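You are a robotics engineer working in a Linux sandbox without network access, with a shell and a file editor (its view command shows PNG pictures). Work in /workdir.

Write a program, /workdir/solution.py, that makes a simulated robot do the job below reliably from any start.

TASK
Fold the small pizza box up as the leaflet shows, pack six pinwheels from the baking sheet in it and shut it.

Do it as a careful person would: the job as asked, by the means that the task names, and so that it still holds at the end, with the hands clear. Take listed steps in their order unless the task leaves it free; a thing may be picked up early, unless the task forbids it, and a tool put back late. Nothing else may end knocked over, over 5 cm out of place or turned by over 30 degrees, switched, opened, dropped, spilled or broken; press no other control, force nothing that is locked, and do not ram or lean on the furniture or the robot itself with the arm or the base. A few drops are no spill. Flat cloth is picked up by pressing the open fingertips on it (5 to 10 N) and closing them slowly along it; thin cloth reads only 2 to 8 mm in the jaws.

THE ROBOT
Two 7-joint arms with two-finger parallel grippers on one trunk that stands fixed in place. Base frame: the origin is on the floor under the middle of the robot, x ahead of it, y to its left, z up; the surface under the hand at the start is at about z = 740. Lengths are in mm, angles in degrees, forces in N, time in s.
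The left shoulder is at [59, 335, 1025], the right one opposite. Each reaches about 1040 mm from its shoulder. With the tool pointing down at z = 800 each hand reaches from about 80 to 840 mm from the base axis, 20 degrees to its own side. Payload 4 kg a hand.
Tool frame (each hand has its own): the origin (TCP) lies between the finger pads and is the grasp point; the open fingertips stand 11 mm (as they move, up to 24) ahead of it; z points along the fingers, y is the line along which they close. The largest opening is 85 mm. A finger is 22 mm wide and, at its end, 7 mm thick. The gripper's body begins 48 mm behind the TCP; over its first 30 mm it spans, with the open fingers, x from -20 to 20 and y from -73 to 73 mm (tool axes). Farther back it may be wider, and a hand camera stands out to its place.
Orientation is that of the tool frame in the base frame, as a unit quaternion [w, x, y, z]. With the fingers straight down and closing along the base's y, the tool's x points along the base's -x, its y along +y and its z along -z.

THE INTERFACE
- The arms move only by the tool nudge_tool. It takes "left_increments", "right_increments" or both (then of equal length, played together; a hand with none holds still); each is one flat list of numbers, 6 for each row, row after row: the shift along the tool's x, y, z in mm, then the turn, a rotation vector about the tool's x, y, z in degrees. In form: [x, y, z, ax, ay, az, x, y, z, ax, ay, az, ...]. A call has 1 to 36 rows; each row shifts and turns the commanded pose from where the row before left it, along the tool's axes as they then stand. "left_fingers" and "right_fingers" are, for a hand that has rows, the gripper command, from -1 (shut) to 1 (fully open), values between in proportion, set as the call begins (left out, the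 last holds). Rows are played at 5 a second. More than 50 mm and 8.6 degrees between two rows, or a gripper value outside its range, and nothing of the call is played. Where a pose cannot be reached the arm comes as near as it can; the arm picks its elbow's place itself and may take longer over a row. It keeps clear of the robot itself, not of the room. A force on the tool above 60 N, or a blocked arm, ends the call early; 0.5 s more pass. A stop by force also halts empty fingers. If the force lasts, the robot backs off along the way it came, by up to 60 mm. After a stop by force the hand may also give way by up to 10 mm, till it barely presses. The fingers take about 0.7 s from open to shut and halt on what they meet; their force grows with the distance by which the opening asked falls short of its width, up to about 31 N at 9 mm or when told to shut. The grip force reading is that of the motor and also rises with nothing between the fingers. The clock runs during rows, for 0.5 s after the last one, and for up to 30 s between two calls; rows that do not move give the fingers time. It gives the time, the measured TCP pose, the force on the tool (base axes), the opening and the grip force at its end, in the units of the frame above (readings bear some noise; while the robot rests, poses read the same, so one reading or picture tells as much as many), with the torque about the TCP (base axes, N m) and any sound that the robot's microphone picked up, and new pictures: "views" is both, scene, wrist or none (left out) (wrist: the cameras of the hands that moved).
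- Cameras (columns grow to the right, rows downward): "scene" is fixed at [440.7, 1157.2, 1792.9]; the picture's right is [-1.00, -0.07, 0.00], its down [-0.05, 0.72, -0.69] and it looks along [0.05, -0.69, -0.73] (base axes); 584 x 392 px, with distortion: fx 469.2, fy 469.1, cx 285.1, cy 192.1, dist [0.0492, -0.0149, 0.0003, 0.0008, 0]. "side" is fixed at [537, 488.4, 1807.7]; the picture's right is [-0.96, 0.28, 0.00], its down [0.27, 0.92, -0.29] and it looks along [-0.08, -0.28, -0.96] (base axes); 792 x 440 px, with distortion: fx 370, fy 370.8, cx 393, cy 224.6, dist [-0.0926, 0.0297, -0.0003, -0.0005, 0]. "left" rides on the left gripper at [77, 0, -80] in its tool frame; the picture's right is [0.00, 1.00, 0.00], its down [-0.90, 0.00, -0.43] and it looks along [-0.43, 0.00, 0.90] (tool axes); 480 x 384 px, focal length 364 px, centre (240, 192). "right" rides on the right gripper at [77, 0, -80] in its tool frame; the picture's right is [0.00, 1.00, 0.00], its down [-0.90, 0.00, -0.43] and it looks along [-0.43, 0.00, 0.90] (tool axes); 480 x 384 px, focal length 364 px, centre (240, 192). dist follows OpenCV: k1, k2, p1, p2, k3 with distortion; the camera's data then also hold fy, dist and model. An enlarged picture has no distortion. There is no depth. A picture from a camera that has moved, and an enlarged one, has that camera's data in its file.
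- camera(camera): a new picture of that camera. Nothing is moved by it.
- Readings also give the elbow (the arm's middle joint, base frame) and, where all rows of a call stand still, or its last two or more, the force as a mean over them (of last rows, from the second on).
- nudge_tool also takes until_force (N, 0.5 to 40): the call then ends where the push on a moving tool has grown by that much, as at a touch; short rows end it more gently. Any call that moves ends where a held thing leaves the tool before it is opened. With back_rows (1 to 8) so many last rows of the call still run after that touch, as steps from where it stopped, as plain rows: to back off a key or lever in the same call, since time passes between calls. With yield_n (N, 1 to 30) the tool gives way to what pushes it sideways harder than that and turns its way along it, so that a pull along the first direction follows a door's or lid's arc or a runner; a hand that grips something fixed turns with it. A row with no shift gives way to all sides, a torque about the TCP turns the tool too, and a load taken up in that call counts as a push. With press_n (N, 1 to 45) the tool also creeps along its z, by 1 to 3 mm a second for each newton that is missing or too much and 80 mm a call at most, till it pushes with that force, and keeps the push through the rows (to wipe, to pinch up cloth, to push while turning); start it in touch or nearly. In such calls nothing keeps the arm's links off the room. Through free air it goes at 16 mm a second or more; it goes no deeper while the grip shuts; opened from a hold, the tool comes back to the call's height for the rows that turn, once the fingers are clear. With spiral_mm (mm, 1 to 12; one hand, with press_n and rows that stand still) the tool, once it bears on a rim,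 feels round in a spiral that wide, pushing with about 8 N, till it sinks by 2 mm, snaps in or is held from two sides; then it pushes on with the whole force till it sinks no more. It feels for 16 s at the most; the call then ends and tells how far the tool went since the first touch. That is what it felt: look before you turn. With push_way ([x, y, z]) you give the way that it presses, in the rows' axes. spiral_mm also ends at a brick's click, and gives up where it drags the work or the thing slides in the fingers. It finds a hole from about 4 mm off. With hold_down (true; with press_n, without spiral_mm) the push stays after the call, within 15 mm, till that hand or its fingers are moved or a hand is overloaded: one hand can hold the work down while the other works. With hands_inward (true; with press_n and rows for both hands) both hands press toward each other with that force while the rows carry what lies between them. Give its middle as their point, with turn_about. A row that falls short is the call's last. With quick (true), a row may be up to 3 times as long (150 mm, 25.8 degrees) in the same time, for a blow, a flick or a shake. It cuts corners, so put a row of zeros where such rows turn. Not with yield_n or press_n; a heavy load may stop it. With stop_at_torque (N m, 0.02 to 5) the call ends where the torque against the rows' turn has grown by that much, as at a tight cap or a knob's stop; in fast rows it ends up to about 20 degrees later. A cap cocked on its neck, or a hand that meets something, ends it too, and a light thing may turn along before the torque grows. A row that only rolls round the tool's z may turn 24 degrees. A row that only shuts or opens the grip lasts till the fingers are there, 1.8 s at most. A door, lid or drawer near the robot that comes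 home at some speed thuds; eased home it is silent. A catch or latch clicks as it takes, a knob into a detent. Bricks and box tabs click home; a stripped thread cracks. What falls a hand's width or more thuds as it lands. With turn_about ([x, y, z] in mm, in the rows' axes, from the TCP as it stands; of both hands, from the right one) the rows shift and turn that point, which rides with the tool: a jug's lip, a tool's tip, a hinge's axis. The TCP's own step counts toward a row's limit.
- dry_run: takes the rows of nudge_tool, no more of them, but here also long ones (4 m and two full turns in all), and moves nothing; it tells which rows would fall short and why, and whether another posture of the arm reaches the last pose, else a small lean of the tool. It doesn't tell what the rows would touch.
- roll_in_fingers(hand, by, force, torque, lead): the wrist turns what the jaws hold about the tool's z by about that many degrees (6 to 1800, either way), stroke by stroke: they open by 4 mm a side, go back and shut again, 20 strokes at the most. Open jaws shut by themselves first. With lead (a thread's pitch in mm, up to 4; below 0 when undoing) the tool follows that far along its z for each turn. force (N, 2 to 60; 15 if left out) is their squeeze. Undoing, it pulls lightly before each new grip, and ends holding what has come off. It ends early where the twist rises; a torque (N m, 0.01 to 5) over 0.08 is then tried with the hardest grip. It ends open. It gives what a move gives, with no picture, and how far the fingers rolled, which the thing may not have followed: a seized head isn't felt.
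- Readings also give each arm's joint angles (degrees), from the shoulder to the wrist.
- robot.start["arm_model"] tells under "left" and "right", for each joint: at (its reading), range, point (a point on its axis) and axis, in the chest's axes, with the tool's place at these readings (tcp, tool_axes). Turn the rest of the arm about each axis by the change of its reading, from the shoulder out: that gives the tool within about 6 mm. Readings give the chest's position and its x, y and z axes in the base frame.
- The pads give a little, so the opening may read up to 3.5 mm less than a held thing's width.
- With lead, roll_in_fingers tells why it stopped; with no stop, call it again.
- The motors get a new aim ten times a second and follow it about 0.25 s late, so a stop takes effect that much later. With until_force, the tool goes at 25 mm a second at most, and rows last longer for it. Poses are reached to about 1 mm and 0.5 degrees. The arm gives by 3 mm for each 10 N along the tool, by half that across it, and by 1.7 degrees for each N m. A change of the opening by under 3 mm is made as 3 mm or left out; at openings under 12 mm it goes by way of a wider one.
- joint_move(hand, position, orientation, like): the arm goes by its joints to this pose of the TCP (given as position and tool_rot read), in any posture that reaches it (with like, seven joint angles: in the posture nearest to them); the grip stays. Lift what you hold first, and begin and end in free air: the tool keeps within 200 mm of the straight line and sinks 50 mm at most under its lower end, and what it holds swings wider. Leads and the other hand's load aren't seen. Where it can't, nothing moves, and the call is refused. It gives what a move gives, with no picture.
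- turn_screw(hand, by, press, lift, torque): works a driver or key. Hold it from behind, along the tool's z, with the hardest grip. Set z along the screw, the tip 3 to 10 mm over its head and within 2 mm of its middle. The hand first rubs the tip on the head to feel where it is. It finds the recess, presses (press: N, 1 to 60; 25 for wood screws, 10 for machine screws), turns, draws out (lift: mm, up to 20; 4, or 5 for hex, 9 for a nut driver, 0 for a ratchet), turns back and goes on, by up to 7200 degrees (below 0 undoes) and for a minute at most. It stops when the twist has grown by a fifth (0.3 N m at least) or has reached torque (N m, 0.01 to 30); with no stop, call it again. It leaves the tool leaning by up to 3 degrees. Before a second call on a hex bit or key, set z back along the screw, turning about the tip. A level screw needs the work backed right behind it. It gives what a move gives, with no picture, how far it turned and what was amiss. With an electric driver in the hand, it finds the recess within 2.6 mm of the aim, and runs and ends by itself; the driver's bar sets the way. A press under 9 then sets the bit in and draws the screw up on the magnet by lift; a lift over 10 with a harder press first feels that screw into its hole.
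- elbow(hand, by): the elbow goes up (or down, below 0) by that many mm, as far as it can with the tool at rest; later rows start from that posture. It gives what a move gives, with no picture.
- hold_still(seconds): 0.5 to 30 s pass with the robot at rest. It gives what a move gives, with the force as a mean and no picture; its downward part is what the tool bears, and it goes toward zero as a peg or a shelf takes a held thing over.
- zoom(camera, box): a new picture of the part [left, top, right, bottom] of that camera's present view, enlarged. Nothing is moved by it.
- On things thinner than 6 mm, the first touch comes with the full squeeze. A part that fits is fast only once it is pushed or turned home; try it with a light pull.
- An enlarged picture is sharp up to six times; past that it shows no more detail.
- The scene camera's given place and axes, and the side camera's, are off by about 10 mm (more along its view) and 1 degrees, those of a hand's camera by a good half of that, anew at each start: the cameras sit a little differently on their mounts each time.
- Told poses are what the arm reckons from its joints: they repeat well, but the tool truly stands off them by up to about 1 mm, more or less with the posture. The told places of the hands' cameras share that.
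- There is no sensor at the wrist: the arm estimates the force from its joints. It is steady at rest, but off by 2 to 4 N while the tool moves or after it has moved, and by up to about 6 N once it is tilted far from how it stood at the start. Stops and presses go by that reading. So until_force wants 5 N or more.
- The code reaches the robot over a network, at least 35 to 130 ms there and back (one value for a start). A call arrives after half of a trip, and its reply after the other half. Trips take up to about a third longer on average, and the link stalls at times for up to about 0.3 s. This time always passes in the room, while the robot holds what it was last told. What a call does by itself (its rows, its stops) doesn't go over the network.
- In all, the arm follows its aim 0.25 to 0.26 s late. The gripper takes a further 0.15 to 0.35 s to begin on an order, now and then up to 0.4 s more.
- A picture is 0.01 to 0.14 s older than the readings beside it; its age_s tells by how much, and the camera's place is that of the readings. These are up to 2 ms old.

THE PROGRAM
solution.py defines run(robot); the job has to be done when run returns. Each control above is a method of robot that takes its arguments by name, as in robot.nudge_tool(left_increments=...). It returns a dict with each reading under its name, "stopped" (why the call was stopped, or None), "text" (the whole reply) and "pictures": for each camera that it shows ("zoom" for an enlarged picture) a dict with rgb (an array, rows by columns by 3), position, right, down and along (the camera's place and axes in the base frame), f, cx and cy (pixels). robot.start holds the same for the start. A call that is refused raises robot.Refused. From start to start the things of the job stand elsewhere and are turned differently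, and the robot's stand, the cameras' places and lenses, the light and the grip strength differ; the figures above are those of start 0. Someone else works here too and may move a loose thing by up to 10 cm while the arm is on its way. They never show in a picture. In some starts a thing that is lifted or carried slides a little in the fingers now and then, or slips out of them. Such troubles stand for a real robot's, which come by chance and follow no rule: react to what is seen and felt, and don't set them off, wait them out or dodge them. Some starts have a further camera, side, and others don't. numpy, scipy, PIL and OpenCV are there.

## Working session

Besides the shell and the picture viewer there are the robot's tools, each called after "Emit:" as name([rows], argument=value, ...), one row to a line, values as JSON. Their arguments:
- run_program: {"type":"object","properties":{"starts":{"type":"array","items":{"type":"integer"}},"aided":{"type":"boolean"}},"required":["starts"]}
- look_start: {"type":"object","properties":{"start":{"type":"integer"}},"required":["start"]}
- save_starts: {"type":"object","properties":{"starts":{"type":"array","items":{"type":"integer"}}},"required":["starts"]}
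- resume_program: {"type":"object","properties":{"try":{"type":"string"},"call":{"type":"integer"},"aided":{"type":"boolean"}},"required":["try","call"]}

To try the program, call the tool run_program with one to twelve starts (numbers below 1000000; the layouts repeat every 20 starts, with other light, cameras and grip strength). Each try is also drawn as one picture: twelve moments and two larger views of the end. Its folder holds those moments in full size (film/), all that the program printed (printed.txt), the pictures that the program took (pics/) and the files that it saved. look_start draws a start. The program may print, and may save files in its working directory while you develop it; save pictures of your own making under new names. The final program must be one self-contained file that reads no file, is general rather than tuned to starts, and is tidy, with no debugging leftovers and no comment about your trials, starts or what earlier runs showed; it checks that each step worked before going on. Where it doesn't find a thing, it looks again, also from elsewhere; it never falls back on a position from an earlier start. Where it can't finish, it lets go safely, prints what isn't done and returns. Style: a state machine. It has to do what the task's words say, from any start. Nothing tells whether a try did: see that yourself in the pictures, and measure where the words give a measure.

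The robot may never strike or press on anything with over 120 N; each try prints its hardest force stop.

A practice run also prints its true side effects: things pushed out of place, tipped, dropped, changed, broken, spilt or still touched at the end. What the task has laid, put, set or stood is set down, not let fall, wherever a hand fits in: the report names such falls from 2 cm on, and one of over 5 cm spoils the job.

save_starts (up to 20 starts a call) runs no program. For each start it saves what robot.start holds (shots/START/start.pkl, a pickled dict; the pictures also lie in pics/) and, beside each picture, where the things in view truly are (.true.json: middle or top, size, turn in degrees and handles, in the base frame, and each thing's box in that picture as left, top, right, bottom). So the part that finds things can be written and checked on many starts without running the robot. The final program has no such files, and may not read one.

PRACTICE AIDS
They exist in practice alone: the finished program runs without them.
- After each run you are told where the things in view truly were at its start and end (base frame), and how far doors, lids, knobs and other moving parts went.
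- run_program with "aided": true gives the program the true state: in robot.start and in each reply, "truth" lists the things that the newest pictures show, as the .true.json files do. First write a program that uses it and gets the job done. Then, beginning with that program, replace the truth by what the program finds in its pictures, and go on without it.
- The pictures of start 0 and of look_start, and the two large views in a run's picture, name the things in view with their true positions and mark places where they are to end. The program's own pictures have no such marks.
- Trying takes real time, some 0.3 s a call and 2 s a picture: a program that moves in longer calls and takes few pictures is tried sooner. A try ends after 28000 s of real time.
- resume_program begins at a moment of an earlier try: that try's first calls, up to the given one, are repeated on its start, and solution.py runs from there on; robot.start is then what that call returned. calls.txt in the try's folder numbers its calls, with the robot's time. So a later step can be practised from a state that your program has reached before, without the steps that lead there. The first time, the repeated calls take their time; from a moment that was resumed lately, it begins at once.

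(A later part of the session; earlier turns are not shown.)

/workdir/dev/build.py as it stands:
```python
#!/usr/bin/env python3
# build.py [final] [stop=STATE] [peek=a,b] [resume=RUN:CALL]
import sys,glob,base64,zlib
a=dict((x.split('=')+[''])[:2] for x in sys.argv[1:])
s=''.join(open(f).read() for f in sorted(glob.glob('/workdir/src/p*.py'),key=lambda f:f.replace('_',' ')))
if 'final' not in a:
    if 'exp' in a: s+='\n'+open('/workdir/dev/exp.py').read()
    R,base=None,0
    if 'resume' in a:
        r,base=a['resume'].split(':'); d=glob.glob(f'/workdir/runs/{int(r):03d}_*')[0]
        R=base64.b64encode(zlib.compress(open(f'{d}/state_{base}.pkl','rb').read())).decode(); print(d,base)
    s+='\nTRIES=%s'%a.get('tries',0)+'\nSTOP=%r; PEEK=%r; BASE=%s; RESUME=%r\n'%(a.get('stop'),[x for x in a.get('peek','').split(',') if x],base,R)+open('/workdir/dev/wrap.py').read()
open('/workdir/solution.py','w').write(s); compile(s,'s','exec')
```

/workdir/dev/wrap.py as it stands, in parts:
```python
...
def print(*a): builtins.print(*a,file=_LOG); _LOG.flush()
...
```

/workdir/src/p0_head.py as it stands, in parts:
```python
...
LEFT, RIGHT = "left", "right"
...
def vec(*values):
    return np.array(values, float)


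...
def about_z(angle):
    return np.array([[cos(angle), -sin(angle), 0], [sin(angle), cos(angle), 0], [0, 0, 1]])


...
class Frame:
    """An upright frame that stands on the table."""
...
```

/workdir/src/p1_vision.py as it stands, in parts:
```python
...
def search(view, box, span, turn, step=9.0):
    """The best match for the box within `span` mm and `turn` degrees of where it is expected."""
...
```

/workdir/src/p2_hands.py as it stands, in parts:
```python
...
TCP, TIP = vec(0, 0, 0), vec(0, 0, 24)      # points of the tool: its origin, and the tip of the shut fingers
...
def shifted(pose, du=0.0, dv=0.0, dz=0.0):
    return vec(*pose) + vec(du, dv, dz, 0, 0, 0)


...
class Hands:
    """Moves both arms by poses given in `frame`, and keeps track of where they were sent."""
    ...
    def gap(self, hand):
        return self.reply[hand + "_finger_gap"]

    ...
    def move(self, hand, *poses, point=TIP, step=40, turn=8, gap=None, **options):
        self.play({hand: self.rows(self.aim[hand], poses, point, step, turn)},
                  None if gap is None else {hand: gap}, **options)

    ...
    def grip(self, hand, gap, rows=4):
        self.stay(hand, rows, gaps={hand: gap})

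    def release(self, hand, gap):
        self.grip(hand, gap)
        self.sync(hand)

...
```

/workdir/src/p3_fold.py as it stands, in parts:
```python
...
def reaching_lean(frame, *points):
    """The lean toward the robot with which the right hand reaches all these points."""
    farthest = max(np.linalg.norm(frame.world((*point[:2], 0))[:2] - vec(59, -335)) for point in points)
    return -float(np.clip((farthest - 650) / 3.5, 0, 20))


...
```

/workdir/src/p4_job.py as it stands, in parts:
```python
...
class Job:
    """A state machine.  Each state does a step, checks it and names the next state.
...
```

Emit:
run_program(starts=[3,8], aided=true)

```text
start 3: the program ran to its end; ended at 843 s after 555 calls; force stops 0; side effects: pz pinwheel broken; pz pinwheel broken; pz pinwheel broken; picture: runs/055_start3/film.png
truly, at the start (base frame, mm): small pizza box middle [400.0, 273.0, 741.0], turned 16.0 degrees; pinwheel middle [489.0, -175.0, 755.0], turned 118.0 degrees; small pizza box inside top [399.0, 275.0, 743.0], turned 16.0 degrees; pinwheel middle [465.0, -99.0, 755.0], turned 8.0 degrees; pinwheel middle [442.0, -22.0, 755.0], turned 115.0 degrees; pinwheel middle [414.0, -198.0, 755.0], turned 62.0 degrees; pinwheel middle [367.0, -45.0, 755.0], turned -3.0 degrees; pinwheel middle [391.0, -122.0, 755.0], turned -159.0 degrees; small pizza box right front ear middle [551.0, 183.0, 741.0], turned to -0.0 degrees (shut 90.0, open 0.0); baking sheet middle [428.0, -110.0, 744.0], turned 17.0 degrees; small pizza box right side middle [516.0, 306.0, 741.0], turned to 0.0 degrees (shut 90.0, open 0.0); small pizza box front wall middle [434.0, 152.0, 741.0], turned to -0.0 degrees (shut 90.0, open 0.0); small pizza box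 wall top middle [441.0, 125.0, 741.0], turned to -0.0 degrees (shut 90.0, open 0.0); small pizza box inner wall middle [449.0, 99.0, 741.0], turned to 0.0 degrees (shut 90.0, open 0.0); pizza box leaflet middle [766.0, 277.0, 873.0], turned -71.0 degrees; small pizza box left front ear middle [318.0, 118.0, 741.0], turned to -0.0 degrees (shut 90.0, open 0.0)
truly, at the end (base frame, mm): small pizza box middle [400.0, 273.0, 741.0], turned 16.0 degrees; pinwheel middle [489.0, -174.0, 755.0], turned 119.0 degrees; small pizza box inside top [399.0, 275.0, 743.0], turned 16.0 degrees; pinwheel middle [464.0, -99.0, 755.0], turned 6.0 degrees; pinwheel middle [440.0, -21.0, 755.0], turned 117.0 degrees; pinwheel middle [413.0, -199.0, 755.0], turned 58.0 degrees; pinwheel middle [365.0, -46.0, 755.0], turned -3.0 degrees; pinwheel middle [390.0, -122.0, 755.0], turned -160.0 degrees; baking sheet middle [428.0, -110.0, 744.0], turned 17.0 degrees; small pizza box inner wall middle [449.0, 99.0, 741.0], turned to 0.0 degrees (shut 90.0, open 0.0); small pizza box left front ear middle [318.0, 118.0, 741.0], turned to -0.0 degrees (shut 90.0, open 0.0); small pizza box wall top middle [441.0, 125.0, 741.0], turned to -0.0 degrees (shut 90.0, open 0.0); small pizza box front wall middle [434.0, 152.0, 741.0], turned to -0.0 degrees (shut 90.0, open 0.0); small pizza box right back ear middle [482.0, 427.0, 741.0], turned to 0.0 degrees (shut 90.0, open 0.0); small pizza box back wall middle [366.0, 395.0, 741.0], turned to -0.0 degrees (shut 90.0, open 0.0); small pizza box right front ear middle [551.0, 183.0, 741.0], turned to -0.0 degrees (shut 90.0, open 0.0)
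truly, parts that move: small pizza box right front ear turns from 90 (shut) to 0 (open) degrees: -0 at the start, -0 to -0 on the way, -0 at the end; small pizza box right side turns from 90 (shut) to 0 (open) degrees: 0 at the start, 0 to 0 on the way, 0 at the end; small pizza box front wall turns from 90 (shut) to 0 (open) degrees: -0 at the start, -0 to -0 on the way, -0 at the end; small pizza box wall top turns from 90 (shut) to 0 (open) degrees: -0 at the start, -0 to -0 on the way, -0 at the end; small pizza box inner wall turns from 90 (shut) to 0 (open) degrees: 0 at the start, 0 to 0 on the way, 0 at the end; small pizza box left front ear turns from 90 (shut) to 0 (open) degrees: -0 at the start, -0 to -0 on the way, -0 at the end; small pizza box right back ear turns from 90 (shut) to 0 (open) degrees: 0 at the start, 0 to 0 on the way, 0 at the end; small pizza box back wall turns from 90 (shut) to 0 (open) degrees: -0 at the start, -0 to -0 on the way, -0 at the end

start 8: the program ran to its end; ended at 491 s after 312 calls; force stops 0; side effects: none; picture: runs/055_start8/film.png
truly, at the start (base frame, mm): small pizza box middle [402.0, 193.0, 741.0], turned -13.0 degrees; pinwheel middle [485.0, -168.0, 755.0], turned 67.0 degrees; small pizza box inside top [403.0, 195.0, 743.0], turned -13.0 degrees; pinwheel middle [450.0, -238.0, 755.0], turned -126.0 degrees; pinwheel middle [379.0, -203.0, 755.0], turned -16.0 degrees; pinwheel middle [414.0, -133.0, 755.0], turned -72.0 degrees; pinwheel middle [522.0, -274.0, 755.0], turned -19.0 degrees; pinwheel middle [557.0, -204.0, 755.0], turned -137.0 degrees; small pizza box right side middle [521.0, 166.0, 741.0], turned to 0.0 degrees (shut 90.0, open 0.0); baking sheet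 middle [468.0, -203.0, 744.0], turned -116.0 degrees; pizza box leaflet middle [751.0, 184.0, 873.0], turned -103.0 degrees; small pizza box right back ear middle [548.0, 289.0, 741.0], turned to 0.0 degrees (shut 90.0, open 0.0); small pizza box right front ear middle [492.0, 42.0, 741.0], turned to -0.0 degrees (shut 90.0, open 0.0); small pizza box back wall middle [430.0, 316.0, 741.0], turned to -0.0 degrees (shut 90.0, open 0.0); small pizza box front wall middle [374.0, 70.0, 741.0], turned to -0.0 degrees (shut 90.0, open 0.0); small pizza box wall top middle [368.0, 43.0, 741.0], turned to -0.0 degrees (shut 90.0, open 0.0)
truly, at the end (base frame, mm): small pizza box middle [402.0, 193.0, 741.0], turned -13.0 degrees; pinwheel middle [486.0, -167.0, 755.0], turned 67.0 degrees; small pizza box inside top [403.0, 195.0, 743.0], turned -13.0 degrees; pinwheel middle [449.0, -236.0, 755.0], turned -133.0 degrees; pinwheel middle [379.0, -203.0, 755.0], turned -14.0 degrees; pinwheel middle [414.0, -134.0, 755.0], turned -72.0 degrees; pinwheel middle [521.0, -273.0, 755.0], turned -21.0 degrees; pinwheel middle [558.0, -203.0, 755.0], turned -137.0 degrees; baking sheet middle [468.0, -203.0, 744.0], turned -116.0 degrees; small pizza box right front ear middle [492.0, 42.0, 741.0], turned to -0.0 degrees (shut 90.0, open 0.0); small pizza box inner wall middle [362.0, 16.0, 741.0], turned to 0.0 degrees (shut 90.0, open 0.0); small pizza box wall top middle [368.0, 43.0, 741.0], turned to -0.0 degrees (shut 90.0, open 0.0); small pizza box front wall middle [374.0, 70.0, 741.0], turned to -0.0 degrees (shut 90.0, open 0.0); box of yellow cornmeal middle [885.0, -330.0, 825.0], turned -100.0 degrees; small pizza box lid middle [457.0, 434.0, 741.0], turned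 to 0.0 degrees (shut 90.0, open 0.0); small pizza box back wall middle [430.0, 316.0, 741.0], turned to -0.0 degrees (shut 90.0, open 0.0)
truly, parts that move: small pizza box right side turns from 90 (shut) to 0 (open) degrees: 0 at the start, 0 to 0 on the way, 0 at the end; small pizza box right back ear turns from 90 (shut) to 0 (open) degrees: 0 at the start, 0 to 0 on the way, 0 at the end; small pizza box right front ear turns from 90 (shut) to 0 (open) degrees: -0 at the start, -0 to -0 on the way, -0 at the end; small pizza box back wall turns from 90 (shut) to 0 (open) degrees: -0 at the start, -0 to -0 on the way, -0 at the end; small pizza box front wall turns from 90 (shut) to 0 (open) degrees: -0 at the start, -0 to -0 on the way, -0 at the end; small pizza box wall top turns from 90 (shut) to 0 (open) degrees: -0 at the start, -0 to -0 on the way, -0 at the end; small pizza box lid turns from 90 (shut) to 0 (open) degrees: 0 at the start, 0 to 0 on the way, 0 at the end; small pizza box right lid wing turns from 90 (shut) to 0 (open) degrees: 0 at the start, 0 to 0 on the way, 0 at the end
```

```bash
cd /workdir; for d in $(ls -d runs/* | tail -2); do grep -v "held thing left" $d/log.txt; done
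```

```text
== find_blank call 0 t0 real0
 1:4 2:6 3:4 4:5 5:6 6:4 0:4 1:4 2:6 3:3 | 4:6 5:5 6:5 0:5 1:4 2:6 3:4 4:4 5:5 6:4 | 0:3 1:0! | 2:4 3:2 4:3 5:4 6:2 0:1 1:0 |
 2:4 3:4 4:5 5:6 6:4 0:3 1:4 2:6 3:3 4:5 | 5:4 6:4 0:2 1:3 2:4 3:2 4:4 5:5 6:3 0:0! | 1:1 2:0! | 3:2 4:2 5:4 6:2 0:1 1:1 2:0! |
 3:5 4:5 5:6 6:5 0:5 1:4 2:7 3:3 4:6 5:5 | 6:5 0:4 1:4 2:4 3:1! | 4:3 5:4 6:2 0:1 1:1 2:4 3:1 4:3 5:0! | 6:3 0:2 1:3 2:3 3:2 4:3! |
 5:5 6:5 0:5 1:5 2:6 3:3 4:5 5:5 6:6 0:5 | 1:3 2:4 3:2 4:5 5:4 6:3 0:0! | 1:1 2:0! | 3:2 4:4 5:0! |
 6:4 0:3 1:4 2:4 3:0! | 4:2 5:3 6:2 0:2 1:2 2:3 3:2 4:3 5:4 6:2 | 0:5 1:4 2:6 3:4 4:5 5:5 6:4 0:4 1:4 2:7 | 3:1 4:4 5:4 6:2 0:2 1:1 2:4 3:1 4:3 5:1! |
 6:5 0:25 1:0 | 2:3 3:0 | 4:4 5:4 6:5 0:5 1:4 2:6 3:4 4:5 5:5 6:5 | 0:0 |
(62, 42.2, 0, 0) 23 ev 2 f [ 0.4  1.9  3.4  4.6 25.4]
(49, 42.2, 0, 0) 23 ev 1 f [0.1 1.1 3.4 4.3 5. ]
(62, 41.2, 0, 0) 23 ev 3 f [3.  3.8 4.4 6.3 6.8]
(45.5, 42.2, 0, 0) 23 ev 2 f [0.3 1.5 2.5 3.5 4.7]
(62, 42.2, 6, 0) 23 ev 1 f [2.3 2.9 4.3 5.2 5.6]
(49, 41.2, 0, 0) 23 ev 3 f [3.3 4.3 4.8 5.2 5.9]
(56, 41.8, 0, 20) 23 ev 0 f [1.7 2.6 4.4 4.8 5.7]
The box is folded, packed with six pinwheels and shut.
end call 555 t843 real931
== find_blank call 0 t0 real0
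 1:4 2:6 3:0! | 4:6 5:6 6:3 0:1! | 1:2! | 2:5 3:2 4:6 5:4 6:5! |
 0:4 1:4 2:7 3:4 4:4 5:5 6:0! | 0:2! | 1:2! | 2:6 3:1 4:4 5:6 6:3 0:2 1:1 2:5 3:2 4:3! |
 5:3! | 6:3 0:2 1:2 2:4! | 3:4 4:5 5:5 6:2! | 0:2 1:2 2:0! |
 3:4 4:6 5:5 6:5 0:2! | 1:4! | 2:7 3:6 4:6 5:6 6:6 0:6 1:6 2:7 3:4 4:5 | 5:5 6:5 0:3! |
 1:4 2:6 3:6 4:3! | 5:3! | 6:3 0:4 1:0! | 2:4 3:2 4:3! |
 5:8 6:7 0:2! | 1:2! | 2:4! | 3:1! |
(62, 42.2, 0, 0) 11 ev 5 f [1.6 1.8 2.7 3.9 6.1]
(49, 42.2, 0, 0) 12 ev 5 f [0.8 2.  3.7 4.3 6.3]
(62, 41.2, 0, 0) 12 ev 3 f [3.9 4.8 6.3 6.8 7. ]
(45.5, 42.2, 0, 0) 12 ev 2 f [1.4 2.1 3.8 4.1 6.2]
(62, 42.2, 6, 0) 11 ev 3 f [3.6 4.8 5.3 5.8 6.4]
(49, 41.2, 0, 0) 11 ev 2 f [3.9 4.7 5.4 6.3 7.8]
(56, 41.8, 0, 20) 11 ev 3 f [2.6 3.1 4.  5.2 7. ]
The box is folded, packed with six pinwheels and shut.
end call 312 t491 real525
```

```bash
cd /workdir; for s in 3 8; do echo $s; grep -A1 "left the tool" runs/055_start$s/trace.txt | grep -v '^--' | sed -E "s/nudge t[0-9]+ r tip//; s/\['stopped in (row [0-9]).*/\1/" | paste - - | cut -c1-150; done; grep -B2 -A3 " f25 " runs/055_start3/trace.txt | cut -c1-150; cat runs/055_start3/printed.txt | head
```

```text
3
73  489.5 -175.2 6.1 F 1 0 -1 g49.6 f2 e1  box 400,273,741 y16 t0  row 4	74  489.4 -175.2 7.4 F 0 -0 1 g42.0 f0 e1  box 400,273,741 y16 t0  
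164  464.7 -99.5 7.8 F -1 -0 0 g42.4 f0 e1  box 400,273,741 y16 t0  row 4	165  464.8 -98.5 6.7 F -1 -0 0 g42.4 f0 e1  box 400,273,741 y16 t0  
172  465.2 -98.5 8.0 F 1 1 -2 g41.6 f0 e1  box 400,273,741 y16 t0  row 4	173  464.7 -99.8 6.8 F 1 -1 1 g42.0 f0 e1  box 400,273,741 y16 t0  
196  464.8 -98.9 6.8 F -0 2 1 g44.0 f0 e0  box 400,273,741 y16 t0  row 4	197  464.9 -98.8 7.0 F -0 2 1 g41.2 f0 e0  box 400,273,741 y16 t0  
249  441.8 -22.5 6.8 F 0 1 1 g42.0 f0 e0  box 400,273,741 y16 t0  row 4	250  441.7 -22.5 6.7 F -0 2 1 g42.4 f1 e1  box 400,273,741 y16 t0  
279  442.1 -22.0 6.4 F 0 0 1 g41.6 f0 e1  box 400,273,741 y16 t0  row 4	280  442.2 -22.0 6.5 F 0 0 1 g41.6 f0 e1  box 400,273,741 y16 t0  
300  440.4 -19.7 8.6 F -1 -1 1 g44.0 f0 e1  box 400,273,741 y16 t0  row 4	301  440.2 -20.7 8.5 F -2 0 1 g42.0 f3 e0  box 400,273,741 y16 t0  
358  413.8 -198.6 7.3 F -1 -2 0 g42.4 f0 e1  box 400,273,741 y16 t0  row 4	359  414.2 -197.7 7.6 F -0 -1 0 g42.4 f0 e1  box 400,273,741 y16 t0  
366  413.8 -198.5 7.4 F 0 -2 0 g42.0 f1 e1  box 400,273,741 y16 t0  row 4	367  413.8 -198.3 7.0 F -0 -1 1 g41.6 f0 e0  box 400,273,741 y16 t0  
378  414.7 -198.0 7.1 F 1 -0 0 g50.8 f0 e1  box 400,273,741 y16 t0  row 4	379  413.8 -197.6 7.2 F 0 -1 -1 g41.2 f0 e1  box 400,273,741 y16 t0  
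398  366.5 -45.4 6.2 F 1 -2 -1 g42.4 f0 e1  box 400,273,741 y16 t0  row 4	399  367.9 -45.4 7.4 F -0 -2 -0 g42.4 f0 e1  box 400,273,741 y16 t0  
496  367.2 -44.5 7.0 F -0 -0 2 g49.6 f2 e0  box 400,273,741 y16 t0  row 4	497  367.2 -44.5 7.0 F -0 -0 2 g41.6 f1 e0  box 400,273,741 y16 t0  
8
12  485.7 -167.9 6.8 F -2 -1 0 g48.1 f2 e1  box 402,193,741 y-13 t0  row 4	13  485.2 -168.1 7.0 F -2 -2 -1 g42.8 f0 e0  box 402,193,741 y-13 t0  
26  484.6 -167.7 6.9 F -3 -0 3 g42.8 f2 e1  box 402,193,741 y-13 t0  row 4	27  485.0 -168.1 7.0 F -3 -1 1 g42.3 f1 e0  box 402,193,741 y-13 t0  
31  484.7 -168.5 6.5 F -3 0 2 g43.2 f2 e1  box 402,193,741 y-13 t0  row 4	32  484.9 -167.5 7.4 F -3 -0 2 g43.2 f2 e1  box 402,193,741 y-13 t0  
49  479.1 -173.7 10.4 F -2 2 2 g42.1 f8 e0  box 402,193,741 y-13 t0  row 4	50  479.2 -173.7 10.5 F -2 2 1 g41.2 f5 e0  box 402,193,741 y-13 t0  
75  457.6 -237.9 10.7 F -4 -1 -1 g43.2 f1 e1  box 402,193,741 y-13 t0  row 4	76  457.7 -237.6 10.9 F -2 1 0 g42.3 f0 e1  box 402,193,741 y-13 t0  
80  450.4 -238.3 7.1 F -3 -1 1 g45.3 f0 e0  box 402,193,741 y-13 t0  row 4	81  450.4 -238.3 7.1 F -3 -1 1 g42.8 f2 e0  box 402,193,741 y-13 t0  
85  448.8 -238.1 6.8 F -3 -0 2 g52.0 f0 e1  box 402,193,741 y-13 t0  row 4	86  449.9 -237.4 6.4 F -3 -0 0 g43.2 f2 e1  box 402,193,741 y-13 t0  
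119  448.1 -235.8 8.3 F 1 0 1 g42.8 f3 e0  box 402,193,741 y-13 t0  row 4	120  448.1 -235.8 8.3 F 1 0 1 g42.8 f3 e0  box 402,193,741 y-13 t0  
126  378.4 -203.6 6.8 F 0 -1 -1 g42.8 f4 e1  box 402,193,741 y-13 t0  row 4	127  379.3 -202.0 7.2 F -1 -0 -0 g42.3 f3 e1  box 402,193,741 y-13 t0  
140  379.2 -203.2 6.4 F 0 -1 1 g43.7 f0 e1  box 402,193,741 y-13 t0  row 4	141  379.2 -203.2 6.5 F 0 -1 1 g41.6 f4 e1  box 402,193,741 y-13 t0  
155  379.0 -211.6 9.6 F -2 -1 -0 g42.3 f1 e1  box 402,193,741 y-13 t0  row 4	156  379.0 -211.7 10.5 F -2 -0 -1 g42.3 f2 e1  box 402,193,741 y-13 t0  
166  378.9 -203.7 7.2 F -2 -1 0 g43.2 f0 e1  box 402,193,741 y-13 t0  row 4	167  379.1 -202.5 7.4 F -2 -2 0 g43.2 f0 e1  box 402,193,741 y-13 t0  
186  413.6 -133.7 7.2 F -1 -1 0 g45.3 f0 e1  box 402,193,741 y-13 t0  row 4	187  413.7 -133.7 7.3 F -1 -2 -0 g42.8 f2 e1  box 402,193,741 y-13 t0  
191  414.0 -132.7 6.4 F -2 -1 0 g43.9 f0 e1  box 402,193,741 y-13 t0  row 4	192  413.9 -132.7 6.7 F -2 -0 -1 g42.3 f4 e0  box 402,193,741 y-13 t0  
235  413.9 -133.4 6.2 F -2 1 1 g43.9 f0 e1  box 402,193,741 y-13 t0  row 4	236  414.2 -133.3 7.4 F -2 2 -1 g42.3 f3 e1  box 402,193,741 y-13 t0  
252  522.2 -276.3 7.8 F -3 1 1 g43.2 f4 e1  box 402,193,741 y-13 t0  row 4	253  522.0 -276.1 8.9 F -2 0 1 g43.2 f3 e1  box 402,193,741 y-13 t0  
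257  522.0 -274.1 6.9 F -2 -2 1 g43.2 f0 e0  box 402,193,741 y-13 t0  row 4	258  522.0 -274.1 7.0 F -2 -1 1 g41.2 f3 e0  box 402,193,741 y-13 t0  
268  521.9 -273.9 7.0 F -4 0 -0 g43.9 f0 e0  box 402,193,741 y-13 t0  row 4	269  521.8 -273.8 6.9 F -4 0 -1 g43.9 f0 e0  box 402,193,741 y-13 t0  
280  520.3 -271.8 9.2 F -2 0 1 g43.2 f2 e1  box 402,193,741 y-13 t0  row 4	281  520.6 -271.9 9.1 F -2 1 3 g43.2 f3 e1  box 402,193,741 y-13 t0  
293  556.5 -203.9 6.3 F -2 -0 0 g50.8 f2 e1  box 402,193,741 y-13 t0  row 4	294  556.5 -203.8 6.5 F -2 -0 0 g42.8 f2 e1  box 402,193,741 y-13 t0  
298  557.2 -203.9 7.4 F -1 -0 0 g42.1 f7 e0  box 402,193,741 y-13 t0  row 4	299  557.2 -203.9 7.4 F -1 -0 0 g42.8 f2 e0  box 402,193,741 y-13 t0  
303  557.0 -203.8 6.8 F -2 -2 -1 g48.8 f1 e0  box 402,193,741 y-13 t0  row 4	304  557.1 -203.7 7.0 F -2 -2 -0 g42.8 f4 e0  box 402,193,741 y-13 t0  
309  557.0 -204.7 6.8 F -1 1 1 g42.3 f1 e1  box 402,193,741 y-13 t0  row 4	310  557.2 -203.4 7.0 F -2 1 1 g42.3 f1 e1  box 402,193,741 y-13 t0  
504 nudge t765 r tip 399.9 -122.4 10.7 F -3 -1 1 g62.8 f0 e1  box 400,273,741 y16 t0  
505 nudge t766 r tip 390.6 -123.1 7.3 F 2 0 1 g62.8 f0 e1  box 400,273,741 y16 t0  
506 nudge t769 r tip 390.7 -122.4 8.4 F 0 -0 6 g38.8 f25 e2  box 400,273,741 y16 t0  
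507 nudge t771 r tip 390.7 -122.5 7.0 F -1 2 2 g48.8 f0 e1  box 400,273,741 y16 t0  
508 nudge t772 r tip 390.8 -121.5 7.2 F -1 -1 1 g48.8 f0 e1  box 400,273,741 y16 t0  
509 nudge t773 r tip 390.9 -121.4 7.2 F -1 -1 1 g42.0 f0 e1  box 400,273,741 y16 t0  
```

```bash
cd /workdir; ls runs/055_start3/film runs/055_start3; python3 - <<'E'
from PIL import Image
import glob
for f in sorted(glob.glob('/workdir/runs/055_start3/film/*'))[-3:]: print(f,Image.open(f).size)
E
```

```text
runs/055_start3:
calls.txt
film
film.png
log.txt
pics
printed.txt
solution.py
state_0.pkl
trace.txt
views.pkl

runs/055_start3/film:
00_0s.png
01_34s.png
02_70s.png
03_105s.png
04_146s.png
05_206s.png
06_288s.png
07_394s.png
08_540s.png
09_633s.png
10_741s.png
11_843s.png
/workdir/runs/055_start3/film/09_633s.png (640, 400)
/workdir/runs/055_start3/film/10_741s.png (640, 400)
/workdir/runs/055_start3/film/11_843s.png (640, 400)
```

```bash
cd /workdir; cat > dev/exp.py <<'E'
_as=Hands.after_stop
def _a(self,paths,why,options):
    if 'held thing left' in why: self.ev=int(re.search(r"row (\d+)", why).group(1)); self.evg=self.gap(RIGHT)
    return _as(self,paths,why,options)
Hands.after_stop=_a
def _fb(self):
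    h=self.hands; S=h.robot; h.frame=Frame()
    t=S.start['truth']; t=t['things'] if isinstance(t,dict) else t
    PW=[y['centre'] for y in t if y['name']=='pinwheel']
    h.move(LEFT,vec(450,400,330,0,0,0))
    #   rows z   dx  rise ask
    ST=[(4,31,0,0,42),(14,31,0,0,42),(1,31,0,0,42),(4,38,0,0,42),(4,25,0,0,42),(10,29,0,4,42),(4,31,9,0,42)]
    R={k:[] for k in range(len(ST))}; k=0
    for p in PW[:6]:
        lean=reaching_lean(h.frame,p)
        h.move(RIGHT,vec(*p[:2],120,lean,0,0),point=TCP,gap=62); out=''
        for roll in (0,-60,-120):
            h.move(RIGHT,vec(*p[:2],70,lean,0,roll),point=TCP,gap=54); nev=0
            for _ in range(10):
                k=(k+1)%len(ST); rows,z,dx,rise,ask=ST[k]
                g=vec(*(vec(*p[:2],z)+about_z(roll)@vec(dx,0,0)),lean,0,roll)
                h.move(RIGHT,g,point=TCP,step=15); h.ev=0
                if rise: h.move(RIGHT,shifted(g,dz=rise),point=TCP,step=rise/rows+.001,gap=ask)
                else: h.grip(RIGHT,ask,rows)
                ev=h.ev; f=h.reply['right_finger_force']
                R[k].append((ev,f)); out+=' %d:%.0f'%(k,f)+('!r%dg%.0f'%(ev,h.evg) if ev else '')
                if rise: h.move(RIGHT,g,point=TCP)
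                h.release(RIGHT,54); nev+=ev>0
                if nev>1 or f<0.5: break
            out+=' |'
        h.move(RIGHT,vec(*p[:2],120,lean,0,roll),point=TCP,gap=62)
        print(out)
    for k in R: print(ST[k],len(R[k]),'ev',sum(e>0 for e,f in R[k]),'f',np.round(np.percentile([f for e,f in R[k] if not e] or [0],[0,25,50,75,100]),1))
    return 'done'
Job.find_blank=_fb
E
python3 dev/build.py exp
```

```text
(no output)
```

Emit:
run_program(starts=[8,28], aided=true)

```text
start 8: the program ran to its end; ended at 786 s after 496 calls; force stops 0; side effects: none; picture: runs/056_start8/film.png
truly, at the start (base frame, mm): small pizza box middle [402.0, 193.0, 741.0], turned -13.0 degrees; pinwheel middle [485.0, -168.0, 755.0], turned 67.0 degrees; small pizza box inside top [403.0, 195.0, 743.0], turned -13.0 degrees; pinwheel middle [450.0, -238.0, 755.0], turned -126.0 degrees; pinwheel middle [379.0, -203.0, 755.0], turned -16.0 degrees; pinwheel middle [414.0, -133.0, 755.0], turned -72.0 degrees; pinwheel middle [522.0, -274.0, 755.0], turned -19.0 degrees; pinwheel middle [557.0, -204.0, 755.0], turned -137.0 degrees; small pizza box right side middle [521.0, 166.0, 741.0], turned to 0.0 degrees (shut 90.0, open 0.0); baking sheet middle [468.0, -203.0, 744.0], turned -116.0 degrees; pizza box leaflet middle [751.0, 184.0, 873.0], turned -103.0 degrees; small pizza box right back ear middle [548.0, 289.0, 741.0], turned to 0.0 degrees (shut 90.0, open 0.0); small pizza box right front ear middle [492.0, 42.0, 741.0], turned to -0.0 degrees (shut 90.0, open 0.0); small pizza box back wall middle [430.0, 316.0, 741.0], turned to -0.0 degrees (shut 90.0, open 0.0); small pizza box front wall middle [374.0, 70.0, 741.0], turned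 to -0.0 degrees (shut 90.0, open 0.0); small pizza box wall top middle [368.0, 43.0, 741.0], turned to -0.0 degrees (shut 90.0, open 0.0)
truly, at the end (base frame, mm): small pizza box middle [402.0, 193.0, 741.0], turned -13.0 degrees; pinwheel middle [491.0, -173.0, 755.0], turned 66.0 degrees; small pizza box inside top [403.0, 195.0, 743.0], turned -13.0 degrees; pinwheel middle [453.0, -242.0, 755.0], turned -128.0 degrees; pinwheel middle [381.0, -205.0, 755.0], turned -17.0 degrees; pinwheel middle [413.0, -134.0, 755.0], turned -75.0 degrees; pinwheel middle [521.0, -277.0, 755.0], turned -26.0 degrees; pinwheel middle [556.0, -204.0, 755.0], turned -143.0 degrees; baking sheet middle [473.0, -208.0, 744.0], turned -117.0 degrees; small pizza box right front ear middle [492.0, 42.0, 741.0], turned to -0.0 degrees (shut 90.0, open 0.0); small pizza box inner wall middle [362.0, 16.0, 741.0], turned to 0.0 degrees (shut 90.0, open 0.0); small pizza box wall top middle [368.0, 43.0, 741.0], turned to -0.0 degrees (shut 90.0, open 0.0); small pizza box front wall middle [374.0, 70.0, 741.0], turned to -0.0 degrees (shut 90.0, open 0.0); box of yellow cornmeal middle [885.0, -330.0, 825.0], turned -100.0 degrees; small pizza box lid middle [457.0, 434.0, 741.0], turned to 0.0 degrees (shut 90.0, open 0.0); small pizza box back wall middle [430.0, 316.0, 741.0], turned to -0.0 degrees (shut 90.0, open 0.0)
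truly, parts that move: small pizza box right side turns from 90 (shut) to 0 (open) degrees: 0 at the start, 0 to 0 on the way, 0 at the end; small pizza box right back ear turns from 90 (shut) to 0 (open) degrees: 0 at the start, 0 to 0 on the way, 0 at the end; small pizza box right front ear turns from 90 (shut) to 0 (open) degrees: -0 at the start, -0 to -0 on the way, -0 at the end; small pizza box back wall turns from 90 (shut) to 0 (open) degrees: -0 at the start, -0 to -0 on the way, -0 at the end; small pizza box front wall turns from 90 (shut) to 0 (open) degrees: -0 at the start, -0 to -0 on the way, -0 at the end; small pizza box wall top turns from 90 (shut) to 0 (open) degrees: -0 at the start, -0 to -0 on the way, -0 at the end; small pizza box lid turns from 90 (shut) to 0 (open) degrees: 0 at the start, 0 to 0 on the way, 0 at the end; small pizza box right lid wing turns from 90 (shut) to 0 (open) degrees: 0 at the start, 0 to 0 on the way, 0 at the end

start 28: the program ran to its end; ended at 135 s after 83 calls; force stops 0; side effects: pz pinwheel broken; picture: runs/056_start28/film.png
truly, at the start (base frame, mm): small pizza box middle [402.0, 193.0, 741.0], turned -13.0 degrees; pinwheel middle [485.0, -168.0, 755.0], turned 67.0 degrees; small pizza box inside top [403.0, 195.0, 743.0], turned -13.0 degrees; pinwheel middle [450.0, -238.0, 755.0], turned -126.0 degrees; pinwheel middle [379.0, -203.0, 755.0], turned -16.0 degrees; pinwheel middle [414.0, -133.0, 755.0], turned -72.0 degrees; pinwheel middle [522.0, -274.0, 755.0], turned -19.0 degrees; pinwheel middle [557.0, -204.0, 755.0], turned -137.0 degrees; small pizza box right front ear middle [492.0, 42.0, 741.0], turned to -0.0 degrees (shut 90.0, open 0.0); small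 pizza box front wall middle [374.0, 70.0, 741.0], turned to -0.0 degrees (shut 90.0, open 0.0); small pizza box wall top middle [368.0, 43.0, 741.0], turned to -0.0 degrees (shut 90.0, open 0.0); small pizza box right side middle [521.0, 166.0, 741.0], turned to 0.0 degrees (shut 90.0, open 0.0); small pizza box inner wall middle [362.0, 16.0, 741.0], turned to 0.0 degrees (shut 90.0, open 0.0); baking sheet middle [468.0, -203.0, 744.0], turned -116.0 degrees; small pizza box left front ear middle [256.0, 96.0, 741.0], turned to -0.0 degrees (shut 90.0, open 0.0); small pizza box left side middle [284.0, 220.0, 741.0], turned to 0.0 degrees (shut 90.0, open 0.0)
truly, at the end (base frame, mm): small pizza box middle [402.0, 193.0, 741.0], turned -13.0 degrees; pinwheel middle [485.0, -168.0, 755.0], turned 67.0 degrees; small pizza box inside top [403.0, 195.0, 743.0], turned -13.0 degrees; pinwheel middle [452.0, -236.0, 755.0], turned -127.0 degrees; pinwheel middle [380.0, -200.0, 755.0], turned -16.0 degrees; pinwheel middle [415.0, -131.0, 755.0], turned -72.0 degrees; pinwheel middle [523.0, -273.0, 755.0], turned -19.0 degrees; pinwheel middle [559.0, -203.0, 755.0], turned -138.0 degrees; baking sheet middle [470.0, -201.0, 744.0], turned -117.0 degrees; small pizza box lid middle [457.0, 434.0, 741.0], turned to 0.0 degrees (shut 90.0, open 0.0); small pizza box back wall middle [430.0, 316.0, 741.0], turned to -0.0 degrees (shut 90.0, open 0.0); small pizza box right front ear middle [492.0, 42.0, 741.0], turned to -0.0 degrees (shut 90.0, open 0.0); small pizza box left lid wing middle [349.0, 462.0, 741.0], turned to 0.0 degrees (shut 90.0, open 0.0); small pizza box right lid wing middle [566.0, 413.0, 741.0], turned to 0.0 degrees (shut 90.0, open 0.0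); small pizza box inner wall middle [362.0, 16.0, 741.0], turned to 0.0 degrees (shut 90.0, open 0.0); small pizza box left back ear middle [312.0, 343.0, 741.0], turned to 0.0 degrees (shut 90.0, open 0.0)
truly, parts that move: small pizza box right front ear turns from 90 (shut) to 0 (open) degrees: -0 at the start, -0 to -0 on the way, -0 at the end; small pizza box front wall turns from 90 (shut) to 0 (open) degrees: -0 at the start, -0 to -0 on the way, -0 at the end; small pizza box wall top turns from 90 (shut) to 0 (open) degrees: -0 at the start, -0 to -0 on the way, -0 at the end; small pizza box right side turns from 90 (shut) to 0 (open) degrees: 0 at the start, 0 to 0 on the way, 0 at the end; small pizza box inner wall turns from 90 (shut) to 0 (open) degrees: 0 at the start, 0 to 0 on the way, 0 at the end; small pizza box left front ear turns from 90 (shut) to 0 (open) degrees: -0 at the start, -0 to -0 on the way, -0 at the end; small pizza box left side turns from 90 (shut) to 0 (open) degrees: 0 at the start, 0 to 0 on the way, 0 at the end; small pizza box lid turns from 90 (shut) to 0 (open) degrees: 0 at the start, 0 to 0 on the way, 0 at the end
```

```bash
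cd /workdir; for d in $(ls -d runs/* | tail -2); do grep -v "held thing left" $d/log.txt; done
```

```text
== find_blank call 0 t0 real0
find_blank: the right hand did not get where it was sent
letting go: the right hand did not get where it was sent
== find_blank call 53 t88 real115
find_blank: the right hand did not get where it was sent
== find_blank call 58 t96 real121
find_blank: the right hand did not get where it was sent
letting go: the right hand did not get where it was sent
== find_blank call 78 t127 real148
find_blank: the right hand did not get where it was sent
Not done: find blank and the steps after it.
end call 83 t135 real154
== find_blank call 0 t0 real0
 1:6 2:4 3:4 4:4 5:5 6:5!r4g44 0:1!r4g48 | 1:1 2:2 3:0!r4g43 | 4:3 5:3 6:1!r4g43 0:0 |
 1:6 2:1!r1g42 3:1 4:2 5:1 6:1 0:0 | 1:5 2:5 3:4 4:4 5:4 6:4 0:4 1:5 2:4 3:5 | 4:5 5:4 6:4 0:4 1:4 2:4 3:4 4:4 5:4 6:4 |
 0:5 1:5 2:16 3:2 4:3 5:2 6:2 0:2 1:2 2:2 | 3:4 4:5 5:4 6:4 0:4 1:4 2:4 3:4 4:5 5:4 | 6:3 0:4!r4g44 1:2 2:1 3:1 4:2 5:1 6:1 0:0 1:2 |
 2:6 3:2 4:2 5:1 6:2 0:1 1:2 2:2 3:3 4:1 | 5:6 6:3!r4g49 0:3 1:2!r6g43 | 2:3 3:4 4:5 5:4 6:4 0:4 1:6 2:3 3:4 4:4 |
 5:3!r5g52 6:2 0:1 1:2 2:1 3:1 4:2 5:1 6:1 0:0 | 1:6 2:12 3:1 4:2 5:1 6:0 | 0:1!r4g43 1:0 2:1 3:2 4:1 5:1 6:0 0:0 |
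 1:5 2:4 3:4 4:5 5:4!r10g44 6:2!r4g49 | 0:2 1:2 2:1 3:3 4:1 5:3 6:1 0:3 1:1 2:2 | 3:1!r4g43 4:2 5:1 6:3 0:1 1:1 2:2 3:1 4:0 |
(4, 31, 0, 0, 42) 20 ev 3 f [0.2 0.5 1.6 3.9 5.4]
(14, 31, 0, 0, 42) 21 ev 1 f [0.5 1.7 3.2 4.9 6.4]
(1, 31, 0, 0, 42) 21 ev 1 f [ 0.9  1.8  3.2  4.4 16.1]
(4, 38, 0, 0, 42) 21 ev 2 f [0.6 1.4 2.9 4.3 4.6]
(4, 25, 0, 0, 42) 21 ev 0 f [0.4 1.8 2.8 3.9 5. ]
(10, 29, 0, 4, 42) 20 ev 2 f [0.8 1.2 3.1 4.3 6.4]
(4, 31, 9, 0, 42) 20 ev 4 f [0.1 1.1 2.4 4.  4.5]
The box is folded, packed with six pinwheels and shut.
end call 496 t786 real855
```

```bash
cd /workdir; sed -n '1,60p' runs/056_start28/trace.txt | sed -E 's/box 402.*t0 //' | cut -c1-170
```

```text
1 nudge t2 l tip 450.6 400.0 330.8 F -2 2 -2 g85.0 f0 e1   
2 nudge t5 r tip 485.3 -168.7 96.3 F -1 -2 -0 g62.4 f0 e1   
3 nudge t7 r tip 484.7 -167.4 46.4 F -1 -1 0 g54.2 f0 e1   
4 nudge t8 r tip 484.9 -167.3 7.3 F -0 -0 0 g54.2 f0 e1   
5 nudge t12 r tip 484.8 -167.8 7.6 F -0 -0 1 g43.3 f5 e1   
6 nudge t14 r tip 484.8 -167.8 7.6 F 0 -0 0 g54.2 f0 e1   
7 nudge t15 r tip 484.6 -167.4 6.5 F 0 -1 -0 g54.2 f0 e1   
8 nudge t16 r tip 484.7 -167.4 6.8 F -0 -1 0 g43.3 f5 e1   
9 nudge t18 r tip 484.7 -167.4 6.9 F -0 -1 -0 g54.2 f0 e1   
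10 nudge t19 r tip 485.3 -168.7 14.0 F -1 0 -2 g54.2 f0 e1   
11 nudge t21 r tip 485.4 -168.7 14.5 F -2 0 -1 g43.3 f6 e1   
12 nudge t23 r tip 485.4 -168.7 13.5 F -2 -0 -2 g54.2 f0 e1   
13 nudge t24 r tip 485.1 -167.7 1.6 F -1 0 -0 g54.2 f0 e1   
14 nudge t26 r tip 485.3 -167.8 2.3 F -0 -2 3 g43.3 f5 e1   
15 nudge t27 r tip 484.8 -167.2 1.6 F -1 -1 0 g54.2 f0 e1   
16 nudge t28 r tip 485.3 -168.2 5.1 F -2 -0 -0 g54.2 f0 e1   
17 nudge t31 r tip 485.2 -168.2 8.4 F -3 -1 -1 g43.3 f5 e1   
18 nudge t32 r tip 485.1 -167.8 5.3 F -3 -1 2 g43.3 f6 e0   
19 nudge t34 r tip 485.1 -167.8 5.3 F -3 -1 0 g54.2 f0 e0   
20 nudge t34 r tip 493.6 -169.1 6.4 F -3 -3 0 g54.2 f0 e1   
21 nudge t36 r tip 494.1 -168.5 6.6 F -2 -2 1 g43.3 f5 e1   
22 nudge t38 r tip 494.1 -168.5 6.6 F -2 -2 1 g54.2 f0 e1   
23 nudge t39 r tip 484.6 -168.2 6.8 F -1 -1 -1 g54.2 f0 e0   
24 nudge t41 r tip 484.5 -168.2 7.1 F -0 -1 -0 g43.3 f5 e1   
25 nudge t42 r tip 484.5 -168.2 7.1 F -1 -1 -1 g54.2 f0 e1   
26 nudge t43 r tip 485.4 -167.3 7.4 F -1 -1 -2 g54.2 f0 e1   
27 nudge t47 r tip 485.5 -167.4 7.5 F -2 -0 1 g43.3 f6 e1   
28 nudge t49 r tip 485.5 -167.5 6.5 F -2 -0 0 g54.2 f0 e1   
29 nudge t50 r tip 484.7 -168.1 7.4 F -1 0 -1 g54.2 f0 e1   
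30 nudge t51 r tip 484.9 -168.0 7.8 F -2 -2 0 g42.9 f6 e1   
31 nudge t53 r tip 484.8 -168.1 6.9 F -1 -1 -0 g54.2 f0 e0   
32 nudge t53 r tip 484.5 -168.3 13.9 F -1 -1 -2 g54.2 f0 e1   
33 nudge t55 r tip 484.6 -168.1 14.4 F -1 -1 -2 g43.3 f5 e1   
34 nudge t57 r tip 484.6 -168.1 14.4 F -1 -0 -2 g54.2 f0 e1   
35 nudge t60 r tip 485.1 -167.9 33.7 F -2 0 2 g54.2 f0 e12   ['right hand out of reach, approached as far as the arm can: row 6 (row 6: joint 7 at its end (1 is at the sh
36 nudge t61 r tip 484.8 -167.3 1.0 F -2 -1 7 g51.5 f0 e1   ['right hand out of reach, approached as far as the arm can: row 3 (row 3: joint 7 at its end (1 is at the sho
37 nudge t63 r tip 484.8 -167.6 2.1 F -4 -4 13 g43.7 f7 e1   
38 nudge t65 r tip 484.8 -167.9 2.2 F -2 -2 -1 g53.4 f0 e1   
39 nudge t66 r tip 484.4 -167.3 1.4 F -3 -0 -1 g53.4 f0 e4   ['right hand out of reach, approached as far as the arm can: row 1 (row 1: joint 7 at its end (1 is at the sh
40 nudge t69 r tip 484.3 -167.2 5.3 F -2 -0 -1 g43.3 f3 e4   
41 nudge t70 r tip 484.0 -167.3 2.3 F -3 -0 2 g43.3 f3 e3   
42 nudge t72 r tip 483.9 -167.2 1.5 F -2 0 -1 g54.2 f0 e4   
43 nudge t72 r tip 483.9 -167.2 1.4 F -2 0 -1 g54.2 f0 e12   ['right hand out of reach, approached as far as the arm can: row 1 (row 1: joint 7 at its end (1 is at the sh
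44 nudge t75 r tip 484.2 -167.2 2.5 F -0 -0 -1 g41.3 f3 e11   ['stopped in row 4 (right hand): the held thing left the tool; the commanded pose is now the measured one']
45 nudge t76 r tip 484.2 -167.3 2.5 F -1 -0 -1 g41.3 f2 e11   ['right hand out of reach, approached as far as the arm can: row 1 (row 1: joint 7 at its end (1 is at the s
46 nudge t78 r tip 484.2 -167.2 2.5 F -0 -0 -1 g53.4 f0 e11   
47 nudge t79 r tip 484.2 -167.3 2.5 F -0 -0 -1 g53.4 f0 e5   ['right hand out of reach, approached as far as the arm can: row 1 (row 1: joint 7 at its end (1 is at the sh
48 nudge t80 r tip 484.2 -167.3 2.5 F -1 -0 -1 g42.1 f0 e5   
49 nudge t82 r tip 484.2 -167.3 2.5 F -1 -0 -1 g53.4 f0 e5   
50 nudge t83 r tip 484.2 -167.3 2.5 F -1 -0 -1 g53.4 f0 e44   ['right hand out of reach, approached as far as the arm can: row 1 (row 1: joint 7 at its end (1 is at the s
51 nudge t84 l tip 450.4 400.1 330.7 F 1 1 0 g85.0 f0 e1   
52 nudge t86 r tip 484.2 -167.2 2.5 F -1 -0 -1 g73.7 f0 e44   
53 nudge t88 r tip 482.8 -168.3 187.2 F -2 -2 -0 g73.7 f0 e93   ['right hand out of reach, approached as far as the arm can: row 7 (row 7: joint 6, 7 at its end (1 is at 
54 nudge t89 l tip 450.1 399.7 329.5 F -0 0 0 g85.0 f0 e1   
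55 nudge t90 r tip 484.4 -169.5 2.4 F -1 -2 -1 g61.6 f0 e94   
56 nudge t92 l tip 450.0 399.6 329.7 F -0 0 1 g85.0 f0 e0   
57 nudge t94 r tip 484.6 -169.4 3.2 F -2 -1 -1 g81.5 f0 e93   
58 nudge t96 r tip 485.7 -169.7 280.4 F -0 -1 -1 g81.5 f0 e1   
59 nudge t97 l tip 450.0 399.7 329.7 F -0 1 0 g85.0 f0 e0   
60 nudge t99 r tip 484.6 -168.5 95.4 F -2 -1 -0 g61.6 f0 e1   
```

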